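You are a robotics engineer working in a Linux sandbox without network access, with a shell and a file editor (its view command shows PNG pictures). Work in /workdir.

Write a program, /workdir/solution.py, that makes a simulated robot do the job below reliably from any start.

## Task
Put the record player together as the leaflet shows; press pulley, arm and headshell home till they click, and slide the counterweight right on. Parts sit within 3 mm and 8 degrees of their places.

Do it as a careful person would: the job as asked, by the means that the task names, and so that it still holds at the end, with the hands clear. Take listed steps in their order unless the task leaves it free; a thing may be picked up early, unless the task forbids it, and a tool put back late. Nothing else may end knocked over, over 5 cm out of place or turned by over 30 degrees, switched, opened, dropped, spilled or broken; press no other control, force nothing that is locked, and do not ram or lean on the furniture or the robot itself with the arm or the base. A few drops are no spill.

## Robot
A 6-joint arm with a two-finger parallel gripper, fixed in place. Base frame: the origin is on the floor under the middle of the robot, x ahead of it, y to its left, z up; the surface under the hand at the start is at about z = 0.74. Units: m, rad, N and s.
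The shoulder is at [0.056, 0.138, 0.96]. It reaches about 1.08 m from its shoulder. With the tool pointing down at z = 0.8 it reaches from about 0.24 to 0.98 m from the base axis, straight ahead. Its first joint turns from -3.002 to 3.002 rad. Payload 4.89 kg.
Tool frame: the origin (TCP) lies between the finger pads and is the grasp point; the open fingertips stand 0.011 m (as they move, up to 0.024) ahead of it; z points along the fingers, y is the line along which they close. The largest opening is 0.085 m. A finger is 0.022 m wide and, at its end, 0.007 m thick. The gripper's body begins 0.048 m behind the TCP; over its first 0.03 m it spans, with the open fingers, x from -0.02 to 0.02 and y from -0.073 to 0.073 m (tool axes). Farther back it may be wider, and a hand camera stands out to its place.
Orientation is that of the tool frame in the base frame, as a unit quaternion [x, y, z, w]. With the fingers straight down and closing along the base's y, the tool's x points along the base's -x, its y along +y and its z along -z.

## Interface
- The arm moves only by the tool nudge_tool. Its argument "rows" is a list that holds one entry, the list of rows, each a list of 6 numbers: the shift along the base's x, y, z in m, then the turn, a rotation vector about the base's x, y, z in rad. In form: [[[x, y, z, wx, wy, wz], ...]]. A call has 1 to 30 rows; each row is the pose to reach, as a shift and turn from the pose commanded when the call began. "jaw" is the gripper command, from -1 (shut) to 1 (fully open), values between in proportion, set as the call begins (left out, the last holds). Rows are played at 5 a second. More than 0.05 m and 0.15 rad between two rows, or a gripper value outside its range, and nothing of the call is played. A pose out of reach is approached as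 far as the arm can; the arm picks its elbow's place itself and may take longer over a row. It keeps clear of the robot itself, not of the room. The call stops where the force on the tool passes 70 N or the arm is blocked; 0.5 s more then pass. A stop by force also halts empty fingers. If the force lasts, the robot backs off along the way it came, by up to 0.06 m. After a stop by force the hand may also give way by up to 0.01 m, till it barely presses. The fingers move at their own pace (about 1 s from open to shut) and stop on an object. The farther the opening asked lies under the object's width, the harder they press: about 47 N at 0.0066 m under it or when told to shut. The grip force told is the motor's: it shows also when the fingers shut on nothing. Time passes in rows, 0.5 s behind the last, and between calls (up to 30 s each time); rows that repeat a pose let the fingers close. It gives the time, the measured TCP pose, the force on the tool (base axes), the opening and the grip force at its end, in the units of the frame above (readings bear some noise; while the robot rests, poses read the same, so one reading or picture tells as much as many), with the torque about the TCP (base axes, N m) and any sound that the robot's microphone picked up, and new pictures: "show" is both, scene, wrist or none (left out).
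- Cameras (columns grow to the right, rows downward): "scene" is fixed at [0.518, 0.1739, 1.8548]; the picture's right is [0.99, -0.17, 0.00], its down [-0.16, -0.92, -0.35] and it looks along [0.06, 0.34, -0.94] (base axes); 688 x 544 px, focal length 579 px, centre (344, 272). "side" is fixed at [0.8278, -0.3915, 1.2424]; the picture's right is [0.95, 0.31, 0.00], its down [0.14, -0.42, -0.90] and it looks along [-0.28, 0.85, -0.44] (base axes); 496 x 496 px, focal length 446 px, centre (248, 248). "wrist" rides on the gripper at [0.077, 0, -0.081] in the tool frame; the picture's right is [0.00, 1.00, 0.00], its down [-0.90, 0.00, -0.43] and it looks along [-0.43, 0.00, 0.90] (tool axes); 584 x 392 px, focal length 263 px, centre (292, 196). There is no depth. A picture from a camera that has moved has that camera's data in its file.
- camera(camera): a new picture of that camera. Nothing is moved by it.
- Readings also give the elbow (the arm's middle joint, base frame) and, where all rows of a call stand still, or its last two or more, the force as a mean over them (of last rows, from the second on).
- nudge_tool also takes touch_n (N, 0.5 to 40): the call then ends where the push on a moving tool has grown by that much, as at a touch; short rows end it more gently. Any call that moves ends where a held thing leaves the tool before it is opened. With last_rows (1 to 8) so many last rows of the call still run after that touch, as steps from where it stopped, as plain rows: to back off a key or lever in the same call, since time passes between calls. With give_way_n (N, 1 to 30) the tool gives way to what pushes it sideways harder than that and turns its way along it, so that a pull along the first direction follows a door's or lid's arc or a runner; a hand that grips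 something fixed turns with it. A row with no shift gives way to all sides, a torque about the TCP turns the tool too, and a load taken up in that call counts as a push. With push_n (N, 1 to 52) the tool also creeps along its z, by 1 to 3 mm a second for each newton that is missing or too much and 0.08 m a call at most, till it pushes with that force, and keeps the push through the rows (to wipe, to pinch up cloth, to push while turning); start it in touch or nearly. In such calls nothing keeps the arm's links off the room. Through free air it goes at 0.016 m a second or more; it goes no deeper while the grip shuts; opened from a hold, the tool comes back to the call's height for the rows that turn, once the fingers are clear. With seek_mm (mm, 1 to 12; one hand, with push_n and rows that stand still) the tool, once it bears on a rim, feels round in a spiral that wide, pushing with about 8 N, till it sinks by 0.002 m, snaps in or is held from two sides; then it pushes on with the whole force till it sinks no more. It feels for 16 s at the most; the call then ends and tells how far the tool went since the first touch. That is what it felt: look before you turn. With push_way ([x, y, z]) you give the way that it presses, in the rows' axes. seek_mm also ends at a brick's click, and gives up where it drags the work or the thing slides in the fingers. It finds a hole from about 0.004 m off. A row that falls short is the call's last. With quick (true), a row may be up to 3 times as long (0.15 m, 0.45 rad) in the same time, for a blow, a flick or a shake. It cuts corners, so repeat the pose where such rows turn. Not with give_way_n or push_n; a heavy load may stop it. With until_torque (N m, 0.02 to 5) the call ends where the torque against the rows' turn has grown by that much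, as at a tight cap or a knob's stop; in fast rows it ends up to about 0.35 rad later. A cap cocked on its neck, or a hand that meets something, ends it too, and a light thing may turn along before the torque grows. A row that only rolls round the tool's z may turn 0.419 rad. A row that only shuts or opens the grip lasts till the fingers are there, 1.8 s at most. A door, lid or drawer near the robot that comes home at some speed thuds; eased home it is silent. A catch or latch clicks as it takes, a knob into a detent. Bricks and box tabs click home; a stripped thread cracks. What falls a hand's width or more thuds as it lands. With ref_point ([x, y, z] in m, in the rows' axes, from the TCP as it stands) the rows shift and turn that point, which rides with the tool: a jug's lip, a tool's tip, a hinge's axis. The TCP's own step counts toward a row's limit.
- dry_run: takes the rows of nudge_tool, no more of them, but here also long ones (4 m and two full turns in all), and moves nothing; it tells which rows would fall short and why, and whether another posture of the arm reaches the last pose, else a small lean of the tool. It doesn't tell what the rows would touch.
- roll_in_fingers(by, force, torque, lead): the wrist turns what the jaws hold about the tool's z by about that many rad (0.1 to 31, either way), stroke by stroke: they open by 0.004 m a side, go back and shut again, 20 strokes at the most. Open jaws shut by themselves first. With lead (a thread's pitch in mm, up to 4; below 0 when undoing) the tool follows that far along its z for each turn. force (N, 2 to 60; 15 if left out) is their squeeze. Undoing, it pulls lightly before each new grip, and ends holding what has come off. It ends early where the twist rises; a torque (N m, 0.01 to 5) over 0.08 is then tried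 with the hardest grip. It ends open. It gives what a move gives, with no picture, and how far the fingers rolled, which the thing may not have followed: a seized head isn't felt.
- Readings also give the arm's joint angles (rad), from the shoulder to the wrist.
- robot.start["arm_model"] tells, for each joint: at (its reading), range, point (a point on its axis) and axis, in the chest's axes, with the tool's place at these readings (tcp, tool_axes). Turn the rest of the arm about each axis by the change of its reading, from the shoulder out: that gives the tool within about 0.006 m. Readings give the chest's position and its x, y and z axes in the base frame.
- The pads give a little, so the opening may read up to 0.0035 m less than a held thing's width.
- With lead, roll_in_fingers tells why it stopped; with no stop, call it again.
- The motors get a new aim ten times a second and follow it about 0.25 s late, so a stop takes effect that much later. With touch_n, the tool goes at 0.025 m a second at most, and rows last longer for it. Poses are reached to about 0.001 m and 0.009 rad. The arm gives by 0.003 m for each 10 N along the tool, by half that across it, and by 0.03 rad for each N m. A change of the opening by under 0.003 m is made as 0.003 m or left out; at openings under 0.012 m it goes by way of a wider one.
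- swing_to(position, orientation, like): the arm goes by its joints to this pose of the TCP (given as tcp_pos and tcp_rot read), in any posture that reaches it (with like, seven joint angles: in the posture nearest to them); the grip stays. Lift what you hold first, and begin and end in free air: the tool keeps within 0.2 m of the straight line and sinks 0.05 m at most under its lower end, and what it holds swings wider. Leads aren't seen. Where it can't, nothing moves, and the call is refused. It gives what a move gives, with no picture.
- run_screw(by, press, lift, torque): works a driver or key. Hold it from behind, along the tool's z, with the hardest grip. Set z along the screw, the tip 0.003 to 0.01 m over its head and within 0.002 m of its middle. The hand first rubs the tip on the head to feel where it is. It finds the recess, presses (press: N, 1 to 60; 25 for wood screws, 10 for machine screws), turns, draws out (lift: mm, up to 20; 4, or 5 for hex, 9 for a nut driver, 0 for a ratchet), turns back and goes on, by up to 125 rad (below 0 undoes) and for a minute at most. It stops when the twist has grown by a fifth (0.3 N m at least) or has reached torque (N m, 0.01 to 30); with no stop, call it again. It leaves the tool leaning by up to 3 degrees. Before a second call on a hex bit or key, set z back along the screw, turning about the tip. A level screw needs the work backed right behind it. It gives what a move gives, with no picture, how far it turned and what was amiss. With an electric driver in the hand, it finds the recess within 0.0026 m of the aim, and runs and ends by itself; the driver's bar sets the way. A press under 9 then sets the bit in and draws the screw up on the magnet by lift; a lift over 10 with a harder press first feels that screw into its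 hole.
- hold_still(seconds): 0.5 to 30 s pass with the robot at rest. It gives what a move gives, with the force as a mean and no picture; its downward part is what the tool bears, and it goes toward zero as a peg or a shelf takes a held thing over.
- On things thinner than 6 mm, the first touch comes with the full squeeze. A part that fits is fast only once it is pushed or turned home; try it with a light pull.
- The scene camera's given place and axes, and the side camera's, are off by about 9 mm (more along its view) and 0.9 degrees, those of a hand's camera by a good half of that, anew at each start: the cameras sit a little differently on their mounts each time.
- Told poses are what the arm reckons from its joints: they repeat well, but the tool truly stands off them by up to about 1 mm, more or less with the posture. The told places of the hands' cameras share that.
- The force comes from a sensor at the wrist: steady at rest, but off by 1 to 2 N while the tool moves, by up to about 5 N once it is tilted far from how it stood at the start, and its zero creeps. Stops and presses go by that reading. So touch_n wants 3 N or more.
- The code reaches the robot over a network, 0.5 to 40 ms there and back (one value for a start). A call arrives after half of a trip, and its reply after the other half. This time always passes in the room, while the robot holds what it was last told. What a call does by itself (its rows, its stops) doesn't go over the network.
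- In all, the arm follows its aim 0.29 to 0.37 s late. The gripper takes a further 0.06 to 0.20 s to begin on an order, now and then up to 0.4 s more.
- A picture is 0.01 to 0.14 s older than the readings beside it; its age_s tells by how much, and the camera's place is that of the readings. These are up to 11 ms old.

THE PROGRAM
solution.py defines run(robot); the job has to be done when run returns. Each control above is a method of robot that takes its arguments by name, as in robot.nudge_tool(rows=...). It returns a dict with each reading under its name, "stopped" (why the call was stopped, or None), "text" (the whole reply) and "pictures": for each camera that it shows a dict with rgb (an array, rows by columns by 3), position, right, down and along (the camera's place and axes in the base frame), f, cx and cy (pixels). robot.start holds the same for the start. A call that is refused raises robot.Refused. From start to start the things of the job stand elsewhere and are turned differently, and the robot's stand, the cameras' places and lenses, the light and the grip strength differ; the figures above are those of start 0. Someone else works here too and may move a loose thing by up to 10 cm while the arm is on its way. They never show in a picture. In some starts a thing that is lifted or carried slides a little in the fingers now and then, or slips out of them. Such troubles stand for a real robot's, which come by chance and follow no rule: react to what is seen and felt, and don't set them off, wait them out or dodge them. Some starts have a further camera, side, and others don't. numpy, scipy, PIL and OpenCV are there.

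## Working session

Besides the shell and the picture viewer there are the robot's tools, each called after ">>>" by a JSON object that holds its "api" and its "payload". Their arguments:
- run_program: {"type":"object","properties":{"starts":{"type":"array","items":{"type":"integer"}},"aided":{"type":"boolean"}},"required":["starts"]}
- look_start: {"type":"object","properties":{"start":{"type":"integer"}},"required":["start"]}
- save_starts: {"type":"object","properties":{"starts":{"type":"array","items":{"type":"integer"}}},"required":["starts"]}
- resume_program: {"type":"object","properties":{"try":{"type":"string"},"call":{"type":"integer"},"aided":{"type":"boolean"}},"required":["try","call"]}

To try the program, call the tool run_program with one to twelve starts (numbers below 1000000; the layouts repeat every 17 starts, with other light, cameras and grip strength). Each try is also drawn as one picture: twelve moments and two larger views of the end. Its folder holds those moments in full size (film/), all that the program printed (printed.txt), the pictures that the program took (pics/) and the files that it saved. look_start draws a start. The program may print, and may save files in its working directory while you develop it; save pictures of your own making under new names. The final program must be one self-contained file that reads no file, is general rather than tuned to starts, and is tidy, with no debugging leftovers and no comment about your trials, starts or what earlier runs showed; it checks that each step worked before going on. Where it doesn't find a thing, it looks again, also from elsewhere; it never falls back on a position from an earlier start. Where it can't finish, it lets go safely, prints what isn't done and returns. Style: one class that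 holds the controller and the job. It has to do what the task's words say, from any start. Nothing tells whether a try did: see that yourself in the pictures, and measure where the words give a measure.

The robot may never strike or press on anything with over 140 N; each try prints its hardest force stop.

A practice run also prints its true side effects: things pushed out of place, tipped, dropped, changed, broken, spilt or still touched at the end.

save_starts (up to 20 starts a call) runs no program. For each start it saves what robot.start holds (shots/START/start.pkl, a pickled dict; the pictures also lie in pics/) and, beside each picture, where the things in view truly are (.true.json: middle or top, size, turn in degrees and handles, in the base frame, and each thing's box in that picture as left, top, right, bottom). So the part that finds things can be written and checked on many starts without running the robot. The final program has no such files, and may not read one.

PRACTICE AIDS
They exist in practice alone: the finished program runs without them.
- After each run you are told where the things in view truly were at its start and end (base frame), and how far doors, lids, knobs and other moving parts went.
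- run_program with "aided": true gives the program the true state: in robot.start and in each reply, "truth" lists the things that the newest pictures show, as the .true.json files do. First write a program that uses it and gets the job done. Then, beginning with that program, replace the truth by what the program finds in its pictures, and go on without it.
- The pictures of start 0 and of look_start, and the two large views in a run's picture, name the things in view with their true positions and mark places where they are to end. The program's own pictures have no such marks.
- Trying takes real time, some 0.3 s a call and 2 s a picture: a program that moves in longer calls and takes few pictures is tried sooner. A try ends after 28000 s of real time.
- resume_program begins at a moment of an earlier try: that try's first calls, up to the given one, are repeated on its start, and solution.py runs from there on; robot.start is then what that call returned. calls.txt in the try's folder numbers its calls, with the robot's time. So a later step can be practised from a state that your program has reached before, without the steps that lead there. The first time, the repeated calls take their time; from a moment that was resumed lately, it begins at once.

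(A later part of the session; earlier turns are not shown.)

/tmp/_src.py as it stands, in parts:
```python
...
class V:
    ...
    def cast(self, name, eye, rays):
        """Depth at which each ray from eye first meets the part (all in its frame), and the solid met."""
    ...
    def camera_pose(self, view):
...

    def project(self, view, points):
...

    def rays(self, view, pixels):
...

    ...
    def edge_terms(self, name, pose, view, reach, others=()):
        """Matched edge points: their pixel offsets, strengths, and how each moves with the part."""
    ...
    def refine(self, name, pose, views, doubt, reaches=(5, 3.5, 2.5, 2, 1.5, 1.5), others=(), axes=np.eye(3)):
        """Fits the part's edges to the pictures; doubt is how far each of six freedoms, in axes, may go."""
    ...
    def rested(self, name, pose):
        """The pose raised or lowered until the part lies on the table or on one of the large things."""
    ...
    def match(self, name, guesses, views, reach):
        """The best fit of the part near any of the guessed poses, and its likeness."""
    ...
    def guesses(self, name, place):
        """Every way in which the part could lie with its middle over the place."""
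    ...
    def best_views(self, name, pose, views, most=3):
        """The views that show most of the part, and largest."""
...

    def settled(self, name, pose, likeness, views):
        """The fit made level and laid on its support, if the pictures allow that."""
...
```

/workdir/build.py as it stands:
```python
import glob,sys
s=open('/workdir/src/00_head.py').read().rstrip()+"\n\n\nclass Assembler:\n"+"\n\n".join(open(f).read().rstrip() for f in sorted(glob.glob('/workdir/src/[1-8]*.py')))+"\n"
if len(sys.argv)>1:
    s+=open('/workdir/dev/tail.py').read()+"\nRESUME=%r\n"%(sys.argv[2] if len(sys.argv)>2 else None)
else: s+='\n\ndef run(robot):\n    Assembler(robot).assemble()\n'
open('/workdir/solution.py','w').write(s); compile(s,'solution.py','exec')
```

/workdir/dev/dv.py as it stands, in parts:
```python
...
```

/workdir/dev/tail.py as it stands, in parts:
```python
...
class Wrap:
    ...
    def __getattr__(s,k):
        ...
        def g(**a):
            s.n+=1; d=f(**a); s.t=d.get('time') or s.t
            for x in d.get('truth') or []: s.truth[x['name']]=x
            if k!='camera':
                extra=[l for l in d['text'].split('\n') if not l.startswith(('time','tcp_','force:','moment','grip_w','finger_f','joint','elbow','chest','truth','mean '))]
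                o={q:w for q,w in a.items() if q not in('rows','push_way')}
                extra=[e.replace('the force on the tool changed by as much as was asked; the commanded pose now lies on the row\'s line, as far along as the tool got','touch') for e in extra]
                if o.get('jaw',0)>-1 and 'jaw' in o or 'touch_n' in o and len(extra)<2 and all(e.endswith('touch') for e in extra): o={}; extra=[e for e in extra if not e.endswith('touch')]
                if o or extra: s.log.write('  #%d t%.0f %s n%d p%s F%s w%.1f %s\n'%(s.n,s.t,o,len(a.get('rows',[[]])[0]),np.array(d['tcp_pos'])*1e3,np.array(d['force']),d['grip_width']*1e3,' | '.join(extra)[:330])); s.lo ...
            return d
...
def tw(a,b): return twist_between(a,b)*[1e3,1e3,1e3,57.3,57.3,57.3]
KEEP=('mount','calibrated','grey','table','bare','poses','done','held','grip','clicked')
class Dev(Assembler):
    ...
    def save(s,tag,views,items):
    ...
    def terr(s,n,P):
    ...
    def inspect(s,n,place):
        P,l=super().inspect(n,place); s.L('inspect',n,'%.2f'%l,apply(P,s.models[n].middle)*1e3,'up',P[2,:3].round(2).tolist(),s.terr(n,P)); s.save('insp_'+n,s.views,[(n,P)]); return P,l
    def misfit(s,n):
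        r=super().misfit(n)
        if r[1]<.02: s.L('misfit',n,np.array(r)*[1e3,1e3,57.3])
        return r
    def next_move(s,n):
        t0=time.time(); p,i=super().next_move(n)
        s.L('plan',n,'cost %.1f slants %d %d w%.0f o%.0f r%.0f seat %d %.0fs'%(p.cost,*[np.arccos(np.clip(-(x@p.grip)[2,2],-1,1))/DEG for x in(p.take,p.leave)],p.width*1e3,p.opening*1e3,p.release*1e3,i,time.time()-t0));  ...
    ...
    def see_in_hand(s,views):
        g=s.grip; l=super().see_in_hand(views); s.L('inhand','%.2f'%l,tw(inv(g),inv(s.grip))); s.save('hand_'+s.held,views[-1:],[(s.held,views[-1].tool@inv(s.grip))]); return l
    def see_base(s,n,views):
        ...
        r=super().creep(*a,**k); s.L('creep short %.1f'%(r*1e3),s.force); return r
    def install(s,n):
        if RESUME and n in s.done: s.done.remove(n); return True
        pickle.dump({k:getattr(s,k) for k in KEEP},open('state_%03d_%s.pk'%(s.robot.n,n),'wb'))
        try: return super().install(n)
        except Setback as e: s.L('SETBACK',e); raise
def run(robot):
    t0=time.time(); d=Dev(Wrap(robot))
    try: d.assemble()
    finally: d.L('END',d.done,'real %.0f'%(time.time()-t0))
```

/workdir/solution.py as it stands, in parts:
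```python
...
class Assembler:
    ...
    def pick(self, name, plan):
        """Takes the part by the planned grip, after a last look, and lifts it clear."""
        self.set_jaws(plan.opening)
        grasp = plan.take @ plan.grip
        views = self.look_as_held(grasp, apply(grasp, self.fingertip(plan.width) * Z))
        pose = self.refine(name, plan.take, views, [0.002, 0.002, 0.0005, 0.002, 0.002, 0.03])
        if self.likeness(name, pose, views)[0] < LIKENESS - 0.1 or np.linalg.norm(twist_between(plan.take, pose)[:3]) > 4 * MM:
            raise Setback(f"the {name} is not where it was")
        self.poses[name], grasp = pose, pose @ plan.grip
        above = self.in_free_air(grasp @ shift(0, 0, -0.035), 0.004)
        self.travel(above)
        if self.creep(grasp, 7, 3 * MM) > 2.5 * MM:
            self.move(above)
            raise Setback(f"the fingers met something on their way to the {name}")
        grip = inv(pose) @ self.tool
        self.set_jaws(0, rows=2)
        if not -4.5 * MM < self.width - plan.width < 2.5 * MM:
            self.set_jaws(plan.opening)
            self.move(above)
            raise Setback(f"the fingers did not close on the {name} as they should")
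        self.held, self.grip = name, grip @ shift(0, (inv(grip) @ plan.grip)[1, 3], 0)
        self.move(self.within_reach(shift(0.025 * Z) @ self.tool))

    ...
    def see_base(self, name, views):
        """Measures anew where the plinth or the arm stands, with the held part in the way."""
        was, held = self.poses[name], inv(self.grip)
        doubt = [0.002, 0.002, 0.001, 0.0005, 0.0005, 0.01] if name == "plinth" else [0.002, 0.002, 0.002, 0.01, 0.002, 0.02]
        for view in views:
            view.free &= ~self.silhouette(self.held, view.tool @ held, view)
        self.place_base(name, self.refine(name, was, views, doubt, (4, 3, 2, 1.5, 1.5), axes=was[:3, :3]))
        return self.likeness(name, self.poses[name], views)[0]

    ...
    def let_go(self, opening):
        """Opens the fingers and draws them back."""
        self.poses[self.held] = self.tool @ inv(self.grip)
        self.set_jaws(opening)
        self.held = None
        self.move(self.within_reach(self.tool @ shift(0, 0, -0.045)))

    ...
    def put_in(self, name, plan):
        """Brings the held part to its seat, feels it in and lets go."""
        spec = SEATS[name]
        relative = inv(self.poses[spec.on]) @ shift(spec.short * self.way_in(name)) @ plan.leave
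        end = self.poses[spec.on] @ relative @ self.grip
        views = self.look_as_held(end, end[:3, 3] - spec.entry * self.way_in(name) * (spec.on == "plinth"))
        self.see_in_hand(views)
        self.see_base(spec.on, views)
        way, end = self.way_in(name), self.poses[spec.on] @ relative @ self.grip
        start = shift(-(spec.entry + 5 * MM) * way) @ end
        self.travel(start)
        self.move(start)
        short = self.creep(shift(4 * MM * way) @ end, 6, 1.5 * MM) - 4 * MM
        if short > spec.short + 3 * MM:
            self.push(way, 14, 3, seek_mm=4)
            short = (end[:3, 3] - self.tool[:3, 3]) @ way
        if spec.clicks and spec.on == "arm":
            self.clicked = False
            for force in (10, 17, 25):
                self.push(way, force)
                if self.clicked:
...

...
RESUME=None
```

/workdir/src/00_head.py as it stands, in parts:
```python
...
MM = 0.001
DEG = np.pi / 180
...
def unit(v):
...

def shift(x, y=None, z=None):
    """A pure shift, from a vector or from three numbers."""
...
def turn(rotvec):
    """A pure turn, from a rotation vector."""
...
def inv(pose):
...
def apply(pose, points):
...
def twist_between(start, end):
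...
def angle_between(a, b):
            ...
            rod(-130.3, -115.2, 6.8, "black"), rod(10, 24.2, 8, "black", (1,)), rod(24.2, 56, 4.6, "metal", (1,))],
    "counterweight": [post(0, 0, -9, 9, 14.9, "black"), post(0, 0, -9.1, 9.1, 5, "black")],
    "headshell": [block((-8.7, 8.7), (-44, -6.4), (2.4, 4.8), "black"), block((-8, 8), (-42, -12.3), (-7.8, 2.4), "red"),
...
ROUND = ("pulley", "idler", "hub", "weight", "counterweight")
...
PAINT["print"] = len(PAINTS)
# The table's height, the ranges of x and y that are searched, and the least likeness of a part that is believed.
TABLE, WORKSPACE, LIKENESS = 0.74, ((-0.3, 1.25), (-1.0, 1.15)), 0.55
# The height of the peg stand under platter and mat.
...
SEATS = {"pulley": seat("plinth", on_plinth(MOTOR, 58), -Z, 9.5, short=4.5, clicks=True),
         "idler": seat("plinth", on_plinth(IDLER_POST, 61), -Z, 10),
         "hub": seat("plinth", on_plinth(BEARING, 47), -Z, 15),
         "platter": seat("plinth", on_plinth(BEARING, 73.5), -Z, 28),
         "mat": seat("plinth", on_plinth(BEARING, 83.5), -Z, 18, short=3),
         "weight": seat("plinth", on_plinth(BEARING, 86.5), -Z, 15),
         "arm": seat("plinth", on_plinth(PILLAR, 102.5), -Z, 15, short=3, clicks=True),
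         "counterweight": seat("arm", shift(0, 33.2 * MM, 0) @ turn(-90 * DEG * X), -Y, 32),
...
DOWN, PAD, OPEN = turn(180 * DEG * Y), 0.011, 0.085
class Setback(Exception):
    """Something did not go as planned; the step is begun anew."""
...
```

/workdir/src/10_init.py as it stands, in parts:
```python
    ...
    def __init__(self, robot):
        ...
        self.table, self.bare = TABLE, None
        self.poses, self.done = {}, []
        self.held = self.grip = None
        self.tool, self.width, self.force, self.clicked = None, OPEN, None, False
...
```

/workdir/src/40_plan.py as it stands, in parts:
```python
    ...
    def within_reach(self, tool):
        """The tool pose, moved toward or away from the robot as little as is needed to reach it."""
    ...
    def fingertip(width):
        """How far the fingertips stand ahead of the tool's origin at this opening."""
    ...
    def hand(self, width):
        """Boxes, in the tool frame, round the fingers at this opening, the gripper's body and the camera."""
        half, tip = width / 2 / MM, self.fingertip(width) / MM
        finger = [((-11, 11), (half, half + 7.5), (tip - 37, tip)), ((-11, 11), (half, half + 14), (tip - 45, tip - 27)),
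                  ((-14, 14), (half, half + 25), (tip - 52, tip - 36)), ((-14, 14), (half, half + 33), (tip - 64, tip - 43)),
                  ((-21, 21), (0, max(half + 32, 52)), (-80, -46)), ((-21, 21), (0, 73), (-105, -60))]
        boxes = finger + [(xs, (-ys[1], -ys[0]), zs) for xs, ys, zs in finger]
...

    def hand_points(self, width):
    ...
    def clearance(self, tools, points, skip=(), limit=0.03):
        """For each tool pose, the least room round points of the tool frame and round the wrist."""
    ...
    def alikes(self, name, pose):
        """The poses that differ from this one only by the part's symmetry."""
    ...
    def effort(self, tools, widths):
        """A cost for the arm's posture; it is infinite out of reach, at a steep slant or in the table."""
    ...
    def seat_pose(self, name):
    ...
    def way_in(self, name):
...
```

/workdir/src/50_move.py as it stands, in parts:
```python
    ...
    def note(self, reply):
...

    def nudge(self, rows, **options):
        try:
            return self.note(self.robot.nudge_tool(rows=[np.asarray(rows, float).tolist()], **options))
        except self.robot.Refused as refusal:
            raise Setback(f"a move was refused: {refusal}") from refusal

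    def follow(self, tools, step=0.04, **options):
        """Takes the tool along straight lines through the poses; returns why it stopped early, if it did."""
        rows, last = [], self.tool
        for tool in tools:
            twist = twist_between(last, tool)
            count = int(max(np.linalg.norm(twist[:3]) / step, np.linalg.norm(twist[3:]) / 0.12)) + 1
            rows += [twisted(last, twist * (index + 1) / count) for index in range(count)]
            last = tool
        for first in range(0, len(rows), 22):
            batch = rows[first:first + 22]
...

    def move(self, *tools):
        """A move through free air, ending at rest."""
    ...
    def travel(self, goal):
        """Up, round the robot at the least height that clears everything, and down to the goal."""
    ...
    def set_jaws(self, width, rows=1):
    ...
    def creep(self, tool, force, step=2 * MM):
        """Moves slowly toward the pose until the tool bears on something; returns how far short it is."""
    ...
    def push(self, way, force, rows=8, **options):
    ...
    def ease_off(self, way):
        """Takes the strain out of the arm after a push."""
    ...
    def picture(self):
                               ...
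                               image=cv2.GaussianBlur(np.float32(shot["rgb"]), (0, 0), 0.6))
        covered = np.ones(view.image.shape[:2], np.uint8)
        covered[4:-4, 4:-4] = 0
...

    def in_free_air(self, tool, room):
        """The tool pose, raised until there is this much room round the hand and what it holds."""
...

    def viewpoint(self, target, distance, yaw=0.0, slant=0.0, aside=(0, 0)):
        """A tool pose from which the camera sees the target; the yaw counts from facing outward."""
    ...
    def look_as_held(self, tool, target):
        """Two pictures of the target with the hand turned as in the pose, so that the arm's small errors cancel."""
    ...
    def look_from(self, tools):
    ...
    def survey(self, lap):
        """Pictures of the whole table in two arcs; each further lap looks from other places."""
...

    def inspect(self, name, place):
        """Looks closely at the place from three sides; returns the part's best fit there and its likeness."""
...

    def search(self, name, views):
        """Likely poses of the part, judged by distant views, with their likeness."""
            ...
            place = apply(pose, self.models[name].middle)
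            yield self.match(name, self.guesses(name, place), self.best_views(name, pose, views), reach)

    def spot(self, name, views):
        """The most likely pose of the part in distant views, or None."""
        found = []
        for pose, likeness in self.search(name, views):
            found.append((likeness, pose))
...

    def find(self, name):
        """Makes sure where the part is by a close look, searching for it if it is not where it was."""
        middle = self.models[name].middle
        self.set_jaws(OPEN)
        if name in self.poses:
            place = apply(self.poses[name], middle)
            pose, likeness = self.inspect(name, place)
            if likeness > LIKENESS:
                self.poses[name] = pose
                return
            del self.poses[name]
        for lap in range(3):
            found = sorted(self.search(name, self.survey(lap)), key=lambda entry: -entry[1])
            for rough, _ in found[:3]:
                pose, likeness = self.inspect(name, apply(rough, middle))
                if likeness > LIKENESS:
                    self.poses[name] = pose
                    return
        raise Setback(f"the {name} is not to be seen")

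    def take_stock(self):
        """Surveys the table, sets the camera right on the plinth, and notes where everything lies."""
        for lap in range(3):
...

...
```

View /workdir/dev/a.png

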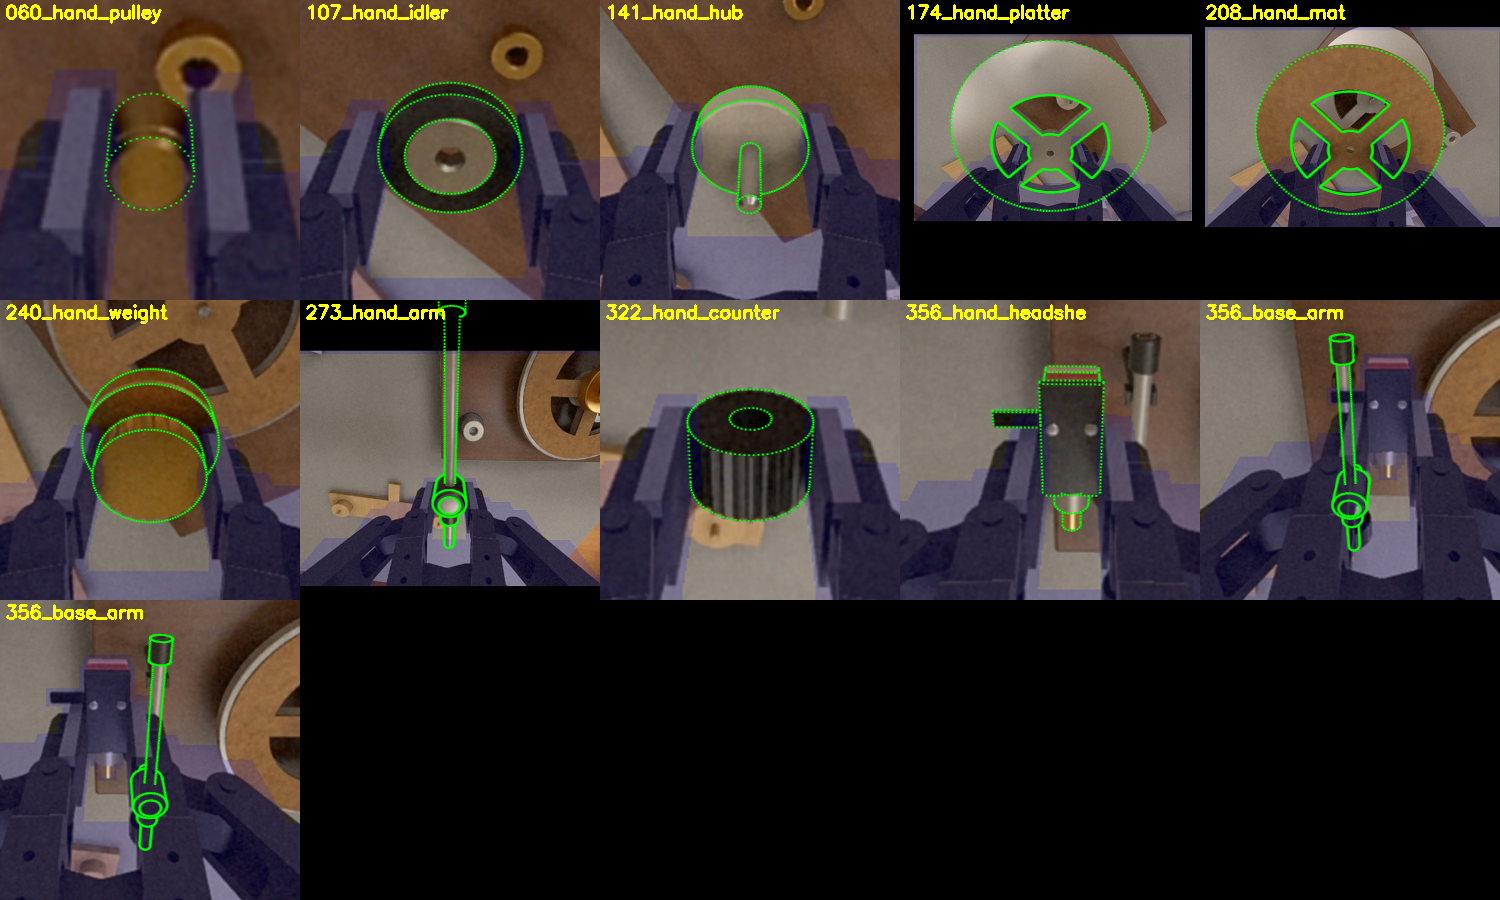

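```bash
cd /workdir
python3 - <<'E'
s=open('src/00_head.py').read()
s=s.replace("IDLER_POST, 61), -Z, 10","IDLER_POST, 62), -Z, 9").replace("BEARING, 47), -Z, 15","BEARING, 46.5), -Z, 12.5").replace("BEARING, 73.5), -Z, 28","BEARING, 74), -Z, 27").replace("BEARING, 83.5), -Z, 18","BEARING, 84), -Z, 17").replace("BEARING, 86.5), -Z, 15","BEARING, 87), -Z, 14").replace("PILLAR, 102.5), -Z, 15","PILLAR, 104), -Z, 13")
open('src/00_head.py','w').write(s)
s=open('src/40_plan.py').read()
s=s.replace("((-11, 11), (half, half + 14), (tip - 45, tip - 27))","((-11, 11), (half, half + 15), (tip - 45, tip - 21))").replace("(0, max(half + 32, 52)), (-80, -46))","(0, max(half + 33, 63)), (-80, -47))")
open('src/40_plan.py','w').write(s)
s=open('src/50_move.py').read()
a=s.index("        covered = np.ones(view.image.shape[:2], np.uint8)"); b=s.index("    def in_free_air")
s=s[:a]+'''        view.free = self.uncovered(view, self.hand(self.width)[:-2], 5 if self.calibrated else 31)
        return view

    def uncovered(self, view, boxes, margin):
        """The pixels that lie clear of the picture's border and of these boxes of the hand."""
        covered = np.ones(view.image.shape[:2], np.uint8)
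        covered[2:-2, 2:-2] = 0
        for box in boxes:
            corners = np.array(list(itertools.product(*zip(box.low, box.high))))
            pixels = self.project(view, apply(view.tool, corners)).clip(-3000, 3000)
            cv2.fillConvexPoly(covered, cv2.convexHull(np.int32(np.rint(pixels))), 1)
        return cv2.dilate(covered, np.ones((margin, margin))) == 0

'''+s[b:]
a=s.index("    def nudge"); b=s.index("    def follow")
s=s[:a]+'''    def nudge(self, rows, **options):
        """One call of the arm; it also notices when the held part is gone."""
        try:
            reply = self.note(self.robot.nudge_tool(rows=[np.asarray(rows, float).tolist()], **options))
            if self.held and reply["stopped"] and "touch_n" not in options:
                self.note(self.robot.hold_still(seconds=1.0))
        except self.robot.Refused as refusal:
            raise Setback(f"a move was refused: {refusal}") from refusal
        if self.held and self.width < self.held_width - 4 * MM:
            name, self.held = self.held, None
            self.poses[name] = self.rested(name, self.tool @ inv(self.grip))
            raise Setback(f"the {name} slipped out of the fingers")
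        return reply

'''+s[b:]
a=s.index("    def inspect"); b=s.index("    def search")
s=s[:a]+'''    def inspect(self, name, rough):
        """Looks closely at the part from two or three sides; returns its best fit there and the likeness."""
        model = self.models[name]
        place, distance = apply(rough, model.middle), np.clip(0.14 + 0.6 * model.size, 0.165, 0.3)
        tools = [self.viewpoint(place, distance, aside=aside * distance) for aside in np.array([(0.15, 0.42), (0.15, -0.42), (-0.1, 0)])]
        tools[:2] = sorted(tools[:2], key=lambda tool: np.linalg.norm(twist_between(self.tool, tool)[:3]))
        views = self.look_from(tools[:2])
        pose, likeness = self.match(name, [rough], views, 0.006)
        if likeness < SURE or (name == "pulley" and self.misfit(name, pose)[1] > 0.003):
            views += self.look_from(tools[2:])
            pose, likeness = self.match(name, self.guesses(name, place) + [pose], views, 0.02)
        return self.settled(name, pose, likeness, views)

'''+s[b:]
a=s.index("    def find"); b=s.index("    def take_stock")
s=s[:a]+'''    def find(self, name):
        """Makes sure where the part is by a close look, searching ever wider if it is not where it was."""
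        self.set_jaws(OPEN)
        last = self.poses.get(name)
        for lap in range(0 if last is not None else 2, 5):
            if lap == 0:
                found = [(last, 1)]
            else:
                self.poses.pop(name, None)
                place = None if last is None else apply(last, self.models[name].middle)
                views = self.survey(lap - 2) if lap > 1 else self.look_from(
                    [self.viewpoint(place, 0.3, aside=aside) for aside in ((0.08, 0.08), (0.08, -0.08), (-0.08, -0.08), (-0.08, 0.08))])
                found = sorted(self.search(name, views), key=lambda entry: -entry[1])
            for rough, likeness in found[:3]:
                if likeness > 0.4:
                    pose, likeness = self.inspect(name, rough)
                    if likeness > LIKENESS:
                        self.place_base(name, pose)
                        return
        raise Setback(f"the {name} is not to be seen")

'''+s[b:]
s=s.replace('''            yield self.match(name, self.guesses(name, place), self.best_views(name, pose, views), reach)
''','''            pose, likeness = self.match(name, self.guesses(name, place), self.best_views(name, pose, views), reach)
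            yield pose, likeness
            if likeness > SURE:
                return
''')
a=s.index("        found = []\n        for pose, likeness in self.search"); b=s.index("    def find")
s=s[:a]+'''        pose, likeness = max(self.search(name, views), key=lambda entry: entry[1], default=(None, 0))
        return pose if likeness > 0.4 else None

'''+s[b:]
open('src/50_move.py','w').write(s)
s=open('src/00_head.py').read()
s=s.replace('''# The table's height, the ranges of x and y that are searched, and the least likeness of a part that is believed.
TABLE, WORKSPACE, LIKENESS = 0.74, ((-0.3, 1.25), (-1.0, 1.15)), 0.55''','''# The table's height and the ranges of x and y that are searched.
TABLE, WORKSPACE = 0.74, ((-0.2, 1.25), (-0.9, 1.1))
# The likeness at which a part is believed, and that at which no better fit is sought.
LIKENESS, SURE = 0.55, 0.7''')
open('src/00_head.py','w').write(s)
s=open('src/10_init.py').read()
s=s.replace("self.held = self.grip = None","self.held = self.held_width = self.grip = None")
open('src/10_init.py','w').write(s)
E
cat > src/60_job.py <<'E'
    # ------------------------------------------------------------------ handling

    def pick(self, name, plan):
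        """Takes the part by the planned grip, after a last look, and lifts it clear."""
        self.set_jaws(plan.opening)
        grasp = plan.take @ plan.grip
        views = self.look_as_held(grasp, apply(grasp, self.fingertip(plan.width) * Z))
        pose = self.refine(name, plan.take, views, [0.002, 0.002, 0.0005, 0.002, 0.002, 0.03])
        if self.likeness(name, pose, views)[0] < LIKENESS - 0.1 or np.linalg.norm(twist_between(plan.take, pose)[:3]) > 4 * MM:
            raise Setback(f"the {name} is not where it was")
        self.poses[name], plan.take, grasp = pose, pose, pose @ plan.grip
        above = self.in_free_air(grasp @ shift(0, 0, -0.035), 0.004)
        self.travel(above)
        if self.creep(grasp, 7, 3 * MM) > 2.5 * MM:
            self.move(above)
            raise Setback(f"the fingers met something on their way to the {name}")
        grip = inv(pose) @ self.tool
        self.set_jaws(0, rows=2)
        if not -4 * MM < self.width - plan.width < 2.5 * MM:
            self.set_jaws(plan.opening)
            self.move(above)
            raise Setback(f"the fingers did not close on the {name} as they should")
        self.held, self.held_width, self.grip = name, self.width, grip @ shift(0, (inv(grip) @ plan.grip)[1, 3], 0)
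        self.move(self.within_reach(shift(0.025 * Z) @ self.tool))

    def see_in_hand(self, views):
        """Measures how the held part sits in the fingers, where it may have slid or swung."""
        name, pose, fronts = self.held, inv(self.grip), self.hand(self.width)[:-2]
        for box in fronts:
            box.low[0] = box.high[0] if box.high[2] > -0.03 else box.low[0]
        views = [SimpleNamespace(**{**vars(view), "told": inv(view.tool) @ view.told, "free": self.uncovered(view, fronts, 3)})
                 for view in views]
        pose = self.refine(name, pose, views, [0.001, 0.0005, 0.0003, 0.003, 0.01, 0.003], (3, 2, 1.5, 1.5))
        likeness = self.likeness(name, pose, views)[0]
        shifts, ranked = np.mgrid[-9:10, 0:1, -6:16].reshape(3, -1).T * MM, []
        pads = shift(0, 0, self.fingertip(self.width) - 5 * MM)
        for swing in np.arange(-36, 37, 4) * DEG:
            swung = pads @ turn(swing * Y) @ inv(pads) @ pose
            scores = self.likeness(name, swung, views, shifts) - 4 * np.linalg.norm(shifts, axis=1) - 0.1 * abs(swing)
            ranked.append((scores.max(), shift(shifts[scores.argmax()]) @ swung))
        for _, guess in sorted(ranked, key=lambda entry: -entry[0])[:3]:
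            guess = self.refine(name, guess, views, [0.002, 0.0005, 0.002, 0.005, 0.06, 0.005], (2.5, 2, 1.5, 1.5))
            merit = self.likeness(name, guess, views)[0] - 0.06
            if merit > likeness:
                pose, likeness = guess, merit
        self.grip = inv(pose)
        return likeness

    def see_base(self, name, views):
        """Measures anew where the plinth or the arm stands, with the held part in the way."""
        was, held = self.poses[name], inv(self.grip)
        doubt = [0.002, 0.002, 0.0005, 0.0005, 0.0005, 0.01] if name == "plinth" else [0.002, 0.002, 0.002, 0.01, 0.002, 0.02]
        for view in views:
            view.free &= ~self.silhouette(self.held, view.tool @ held, view)
        others = [(other, self.poses[other]) for other in self.done if other != name]
        self.place_base(name, self.refine(name, was, views, doubt, (4, 3, 2, 1.5, 1.5), others, was[:3, :3]))
        terms = [self.edge_terms(name, self.poses[name], view, 1.5, others) for view in views]
        offsets, strengths = (np.concatenate([term[index] for term in terms]) for index in (1, 2))
        return (((abs(offsets) < 0.9) * strengths).sum() + 10) / (len(offsets) + 15)

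    def silhouette(self, name, pose, view):
        height, width = view.free.shape
        pixels = np.mgrid[1:height:3, 1:width:3][::-1].transpose(1, 2, 0)
        eye = apply(inv(pose), self.camera_pose(view)[:3, 3])
        met = self.cast(name, eye, self.rays(view, pixels).reshape(-1, 3) @ pose[:3, :3])[1].reshape(pixels.shape[:2]) >= 0
        return cv2.resize(cv2.dilate(np.uint8(met), np.ones((3, 3))), (width, height), interpolation=cv2.INTER_NEAREST) > 0

    def place_base(self, name, pose):
        """Notes a thing's new pose, and that of the parts that ride on it."""
        change = pose @ inv(self.poses.get(name, pose))
        for other in self.done:
            if name in ("plinth", SEATS[other].on) and other in self.poses:
                self.poses[other] = change @ self.poses[other]
        self.poses[name] = pose

    def let_go(self, opening):
        """Opens the fingers and draws them back."""
        self.poses[self.held], self.held = self.tool @ inv(self.grip), None
        self.set_jaws(opening)
        self.move(self.within_reach(self.tool @ shift(0, 0, -0.045)))

    def put_down(self, pose, opening):
        """Lowers the held part until it rests at about this pose, and leaves it."""
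        self.travel(self.in_free_air(shift(0.018 * Z) @ pose @ self.grip, 0.008))
        self.see_in_hand([self.picture()])
        self.creep(shift(-5 * MM * Z) @ pose @ self.grip, 4, 1.5 * MM)
        self.let_go(opening)

    def put_in(self, name, plan):
        """Brings the held part to its seat, feels it in and lets go."""
        spec = SEATS[name]
        relative = inv(self.poses[spec.on]) @ shift(spec.short * self.way_in(name)) @ plan.leave
        for _ in range(3):
            end = self.poses[spec.on] @ relative @ self.grip
            views = self.look_as_held(end, end[:3, 3] - spec.entry * self.way_in(name) * (spec.on == "plinth"))
            self.see_in_hand(views)
            if self.see_base(spec.on, views) < 0.3:
                break
            way, end = self.way_in(name), self.poses[spec.on] @ relative @ self.grip
            nearly = (shift(-(spec.short + 2 * MM) * way) @ end)[None]
            if not self.effort(nearly, self.width) < np.inf or self.clearance(nearly, self.hand_points(plan.width), (name,)) < -MM:
                raise Setback(f"the {name} has slid too far in the fingers")
            start = shift(-(spec.entry + 5 * MM) * way) @ end
            self.travel(start)
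            if self.feel_in(spec, end, way):
                self.let_go(plan.release)
                return
            self.move(shift(-(spec.entry + 8 * MM) * way) @ end)
        self.doubted.add(spec.on)
        raise Setback(f"the {name} does not go in")

    def feel_in(self, spec, end, way):
        """Slides the held part in toward the tool pose end; returns whether it got far enough."""
        def short():
            return (end[:3, 3] - self.tool[:3, 3]) @ way

        self.move(shift(-(spec.entry + 5 * MM) * way) @ end)
        self.creep(shift(4 * MM * way) @ end, 6, 1.5 * MM)
        if short() > spec.entry + 3.5 * MM:
            return False
        if short() > max(spec.entry - 3 * MM, spec.short):
            self.push(way, 10, 3, seek_mm=4)
        elif short() > spec.short + 1.2 * MM:
            self.push(way, 12, 15)
        if spec.clicks and spec.on == "arm":
            for force in (9, 13, 17, 21):
                if not self.clicked and -MM < short() < 4 * MM:
                    self.push(way, force)
        self.ease_off(way)
        return short() < spec.short + 2.5 * MM

    def press(self, name):
        """Presses the part down with the shut fingertips until it clicks."""
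        top = apply(self.poses[name], self.models[name].skin[:, 2].max() * Z)
        self.set_jaws(0)
        tools = np.array([shift(top) @ turn(yaw * DEG * Z) @ DOWN @ shift(0, 0, -self.fingertip(0)) for yaw in range(0, 360, 15)])
        tool = tools[np.argmin(self.effort(tools, 0) - 20 * self.clearance(tools, self.hand_points(0), (name,)))]
        self.travel(shift(0.012 * Z) @ tool)
        self.creep(shift(-8 * MM * Z) @ tool, 5)
        for force in (15, 28, 40, 52):
            if not self.clicked:
                self.push(-Z, force)
        self.ease_off(-Z)
        self.move(shift(0.03 * Z) @ tool)
        self.presses += 1

    def misfit(self, name, pose):
        """How far the pose is from the part's seat: along the way in, across it, and in angle."""
        goal, way = self.seat_pose(name), self.way_in(name)
        offset = goal[:3, 3] - pose[:3, 3]
        if name in ROUND:
            angle = angle_between(pose[:3, 2], goal[:3, 2])
            angle = min(angle, np.pi - angle) if name == "counterweight" else angle
        else:
            angle = min(np.linalg.norm(twist_between(pose, alike)[3:]) for alike in self.alikes(name, goal))
        return offset @ way, np.linalg.norm(np.cross(offset, way)), angle

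    # ------------------------------------------------------------------ the job

    def advance(self, name):
        """Looks at the part and does the next thing that it needs; returns whether it is home."""
        spec = SEATS[name]
        while self.doubted:
            self.find(self.doubted.pop())
        self.find(name)
        along, across, angle = self.misfit(name, self.poses[name])
        if across < 2.2 * MM and angle < 5 * DEG and -2.5 * MM < along < spec.entry - 2 * MM:
            if along < 1.8 * MM and (self.clicked or not spec.clicks or self.presses > 1):
                return True
            if spec.on == "plinth" and spec.clicks:
                self.press(name)
                return False
        elif across < 0.012 and abs(along) < 0.012 and self.placings:
            self.find(spec.on)
            if max(np.abs(self.misfit(name, self.poses[name])) / (2.5 * MM, 2.2 * MM, 5 * DEG)) < 1:
                return False
        plan, in_seat = self.next_move(name)
        self.pick(name, plan)
        self.clicked, self.presses = False, 0
        try:
            if not in_seat:
                self.put_down(plan.leave, plan.release)
                return False
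            self.put_in(name, plan)
        except Setback:
            if self.held:
                self.relax()
                self.put_down(plan.take, plan.opening)
            raise
        self.placings += 1
        if spec.on == "plinth" and spec.clicks and self.misfit(name, self.poses[name])[2] < 5 * DEG:
            self.press(name)
        return False

    def relax(self):
        """Gets the hand off whatever it bears on, and a little higher."""
        if np.linalg.norm(self.force) > 12:
            self.ease_off(-unit(self.force))
        self.follow([self.within_reach(shift(0.02 * Z) @ self.tool)])

    def install(self, name):
        self.clicked, self.presses, self.placings = False, 0, 0
        for _ in range(10):
            try:
                if self.advance(name):
                    return True
            except Setback as setback:
                print(f"Trying the {name} again: {setback}.")
                if self.held:
                    return False
                self.relax()
        return False

    def assemble(self):
        self.take_stock()
        for name in SEATS:
            if not self.install(name):
                break
            self.done.append(name)
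        self.travel(self.within_reach(shift(0.4, 0.1, 1.1) @ DOWN))
E
python3 - <<'E'
s=open('/workdir/src/10_init.py').read()
s=s.replace("self.poses, self.done = {}, []","self.poses, self.done, self.doubted = {}, [], set()\n        self.presses = self.placings = 0")
open('/workdir/src/10_init.py','w').write(s)
s=open('/workdir/dev/tail.py').read()
s=s.replace("s.n+=1; d=f(**a);","s.n+=1; t0=time.time(); d=f(**a); s.T[k]=s.T.get(k,0)+time.time()-t0; s.N[k]=s.N.get(k,0)+1;").replace("s.t=0\n","s.t=0; s.T={}; s.N={}\n")
s=s.replace("'real %.0f'%(time.time()-t0))","'real %.0f'%(time.time()-t0),{k:(d.robot.N[k],round(x)) for k,x in d.robot.T.items()})")
s=s.replace("if o.get('jaw',0)>-1 and 'jaw' in o or","if 'jaw' in o or")
a=s.index("    def misfit"); b=s.index("    def next_move")
s=s[:a]+s[b:]
s=s.replace("s.terr(n,P)); s.save('insp_","s.terr(n,P),*(['misfit',np.array(s.misfit(n,P))*[1e3,1e3,57.3]] if n in SEATS and s.misfit(n,P)[1]<.02 else [])); s.save('insp_")
s=s.replace("tw(inv(g),inv(s.grip)));","tw(inv(g),inv(s.grip)),s.terr(s.held,views[-1].tool@inv(s.grip)));")
a=s.index("    def install"); b=s.index("def run(")
s=s[:a]+'''    def install(s,n):
        if RESUME and n in s.done: s.done.remove(n); return True
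        return super().install(n)
    def advance(s,n):
        pickle.dump({k:getattr(s,k) for k in KEEP},open('state_%03d_%s.pk'%(s.robot.n,n),'wb'))
        try: return super().advance(n)
        except Setback as e: s.L('SETBACK',e); raise
'''+s[b:]
s=s.replace("'grip','clicked')","'grip','clicked','presses','placings','doubted')")
open('/workdir/dev/tail.py','w').write(s)
E
cat > dev/br.sh <<'E'
#!/bin/bash
# brief log: only the unusual lines
for d in /workdir/runs/$1*; do echo "== $d"; python3 - $d <<'P'
import sys,re
L=open(sys.argv[1]+'/log.txt').read().split('\n')
for l in L:
    keep=any(k in l for k in('SETBACK','END','seek','spot none','stopped','Traceback','thud')) or 'survey' in l and not l.startswith('#25 ')
    m=re.search(r'inspect (\w+) (\S+)',l)
    if m and float(m[2])<.6: keep=True
    m=re.search(r'plan \w+ cost (\S+)',l)
    if m and float(m[1])>1.2: keep=True
    m=re.search(r'inhand (\S+) \[(.*?)\]',l)
    if m and (float(m[1])<.45 or max(abs(float(x)) for x in m[2].split())>1.6): keep=True
    m=re.search(r'base \w+ (\S+) \[(.*?)\]',l)
    if m and (float(m[1])<.45 or max(abs(float(x)) for x in m[2].split())>1.2): keep=True
    m=re.search(r'misfit \[(.*?)\]',l)
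    if m and any(abs(float(x))>t for x,t in zip(m[1].split(),(1.3,1.3,2.5))): keep=True
    if keep: print(re.sub(r' +',' ',l)[:260])
print('snaps',sum('snap' in l for l in L))
P
done
E
chmod +x dev/br.sh; python3 build.py dev
```

```text
(no output)
```

>>> {"api": "run_program", "payload": {"starts": [5,10,11], "aided": true}}

```text
start 5: the program ran to its end; ended at 772 s after 374 calls; force stops 2, the hardest at 80 N; side effects: none; picture: runs/010_start5/film.png
truly, at the start (base frame, m): walnut plinth middle [0.43, 0.436, 0.793], turned -121.0 degrees; spoked platter middle [0.115, 0.648, 0.775], turned -43.0 degrees; cork mat middle [0.263, 0.805, 0.771], turned -43.0 degrees; spindle hub middle [0.723, 0.326, 0.777], turned 138.0 degrees; idler wheel middle [0.623, 0.281, 0.763], turned -55.0 degrees; spindle weight middle [0.688, 0.522, 0.757], turned -87.0 degrees; counterweight middle [0.793, 0.307, 0.766], turned -55.0 degrees; motor pulley middle [0.549, 0.307, 0.747], turned -75.0 degrees; pickup arm middle [0.809, 0.176, 0.754], turned -31.0 degrees; headshell middle [0.668, 0.212, 0.759], turned -55.0 degrees
truly, at the end (base frame, m): walnut plinth middle [0.428, 0.435, 0.793], turned -121.0 degrees; spoked platter middle [0.115, 0.648, 0.775], turned -43.0 degrees; cork mat middle [0.263, 0.805, 0.771], turned -43.0 degrees; spindle hub middle [0.723, 0.326, 0.777], turned 138.0 degrees; idler wheel middle [0.623, 0.281, 0.763], turned -55.0 degrees; spindle weight middle [0.688, 0.522, 0.757], turned -87.0 degrees; counterweight middle [0.793, 0.307, 0.766], turned -55.0 degrees; motor pulley middle [0.578, -0.06, 0.747], turned -94.0 degrees; pickup arm middle [0.809, 0.176, 0.754], turned -31.0 degrees;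 headshell middle [0.668, 0.212, 0.759], turned -55.0 degrees
Trying the pulley again: the pulley does not go in.
Trying the pulley again: the pulley has slid too far in the fingers.
Trying the pulley again: the pulley has slid too far in the fingers.
Trying the pulley again: the pulley has slid too far in the fingers.
Trying the pulley again: the pulley has slid too far in the fingers.
Trying the pulley again: the pulley has slid too far in the fingers.
Trying the pulley again: the pulley has slid too far in the fingers.
Trying the pulley again: the pulley has slid too far in the fingers.

start 10: the program ran to its end; ended at 141 s after 61 calls; force stops 0; side effects: none; picture: runs/010_start10/film.png
truly, at the start (base frame, m): walnut plinth middle [0.463, 0.424, 0.793], turned -132.0 degrees; spoked platter middle [0.217, 0.606, 0.775], turned -29.0 degrees; cork mat middle [0.321, 0.796, 0.771], turned -29.0 degrees; spindle hub middle [0.641, 0.058, 0.777], turned -169.0 degrees; idler wheel middle [0.595, 0.184, 0.763], turned -35.0 degrees; spindle weight middle [0.729, 0.492, 0.757], turned 57.0 degrees; counterweight middle [0.745, 0.268, 0.766], turned -35.0 degrees; motor pulley middle [0.512, 0.159, 0.747], turned 55.0 degrees; pickup arm middle [0.774, 0.232, 0.76], turned 56.0 degrees; headshell middle [0.661, 0.136, 0.759], turned -35.0 degrees; parts board middle [0.688, 0.186, 0.762], turned -35.0 degrees
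truly, at the end (base frame, m): walnut plinth middle [0.463, 0.424, 0.793], turned -132.0 degrees; spoked platter middle [0.217, 0.606, 0.775], turned -29.0 degrees; cork mat middle [0.321, 0.796, 0.771], turned -29.0 degrees; spindle hub middle [0.641, 0.058, 0.777], turned -169.0 degrees; idler wheel middle [0.595, 0.184, 0.763], turned -35.0 degrees; spindle weight middle [0.729, 0.492, 0.757], turned 57.0 degrees; counterweight middle [0.745, 0.268, 0.766], turned -35.0 degrees; motor pulley middle [0.512, 0.159, 0.747], turned 55.0 degrees; pickup arm middle [0.774, 0.232, 0.76], turned 56.0 degrees; headshell middle [0.661, 0.136, 0.759], turned -35.0 degrees
Trying the pulley again: the place is out of reach.
Trying the pulley again: the place is out of reach.
Trying the pulley again: the place is out of reach.
Trying the pulley again: the place is out of reach.
Trying the pulley again: the place is out of reach.
Trying the pulley again: the place is out of reach.
Trying the pulley again: the place is out of reach.
Trying the pulley again: the place is out of reach.
Trying the pulley again: the place is out of reach.
Trying the pulley again: the place is out of reach.

start 11: the program crashed; ended at 785 s after 376 calls; force stops 0; side effects: none; picture: runs/010_start11/film.png
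truly, at the start (base frame, m): walnut plinth middle [0.626, -0.136, 0.793], turned 7.0 degrees; spoked platter middle [0.523, 0.255, 0.775], turned -101.0 degrees; cork mat middle [0.735, 0.213, 0.771], turned -101.0 degrees; spindle hub middle [0.432, -0.306, 0.767], turned -179.0 degrees; idler wheel middle [0.614, -0.368, 0.763], turned -92.0 degrees; spindle weight middle [0.724, -0.385, 0.767], turned -106.0 degrees; counterweight middle [0.766, -0.447, 0.766], turned -92.0 degrees; motor pulley middle [0.482, -0.31, 0.747], turned 21.0 degrees; pickup arm middle [0.721, -0.624, 0.754], turned -48.0 degrees; headshell middle [0.609, -0.449, 0.759], turned -92.0 degrees
truly, at the end (base frame, m): walnut plinth middle [0.626, -0.136, 0.793], turned 7.0 degrees; spoked platter middle [0.586, -0.141, 0.819], turned -171.0 degrees; cork mat middle [0.586, -0.141, 0.825], turned -172.0 degrees; spindle hub middle [0.586, -0.141, 0.813], turned -158.0 degrees; idler wheel middle [0.553, -0.116, 0.806], turned -76.0 degrees; spindle weight middle [0.723, -0.385, 0.767], turned -106.0 degrees; counterweight middle [0.766, -0.447, 0.766], turned -91.0 degrees; motor pulley middle [0.531, -0.099, 0.805], turned 39.0 degrees; pickup arm middle [0.721, -0.624, 0.754], turned -48.0 degrees; headshell middle [0.609, -0.45, 0.759], turned -91.0 degrees; parts board middle [0.666, -0.445, 0.762], turned -91.0 degrees
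Trying the pulley again: the pulley is not where it was.
Trying the pulley again: the pulley is not where it was.
Trying the mat again: the plinth is not to be seen.
Traceback (most recent call last):
  File "solution.py", line 1360, in run
    try: d.assemble()
         ~~~~~~~~~~^^
  File "solution.py", line 1292, in assemble
    if not self.install(name):
           ~~~~~~~~~~~~^^^^^^
  File "solution.py", line 1353, in install
    return super().install(n)
           ~~~~~~~~~~~~~~~^^^
  File "solution.py", line 1280, in install
    if self.advance(name):
       ~~~~~~~~~~~~^^^^^^
  File "solution.py", line 1356, in advance
    try: return super().advance(n)
                ~~~~~~~~~~~~~~~^^^
  File "solution.py", line 1240, in advance
    self.find(name)
    ~~~~~~~~~^^^^^^
  File "solution.py", line 1038, in find
    pose, likeness = self.inspect(name, rough)
                     ~~~~~~~~~~~~^^^^^^^^^^^^^
  File "solution.py", line 1338, in inspect
    P,l=super().inspect(n,place); s.L('inspect',n,'%.2f'%l,apply(P,s.models[n].middle)*1e3,'up',P[2,:3].round(2).tolist(),s.terr(n,P),*(['misfit',np.array(s.misfit(n,P))*[1e3,1e3,57.3]] if n in SEATS and s.misfit(n,P)[1]<.02 else [])); s.save('insp_'+n,s.views,[(n,P)]); return P,l
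                                                                                                                                                                                                            ~~~~~~~~^^^^^
  File "solution.py", line 1224, in misfit
    goal, way = self.seat_pose(name), self.way_in(name)
                ~~~~~~~~~~~~~~^^^^^^
  File "solution.py", line 842, in seat_pose
    return self.poses[SEATS[name].on] @ SEATS[name].pose
           ~~~~~~~~~~^^^^^^^^^^^^^^^^
KeyError: 'plinth'
```

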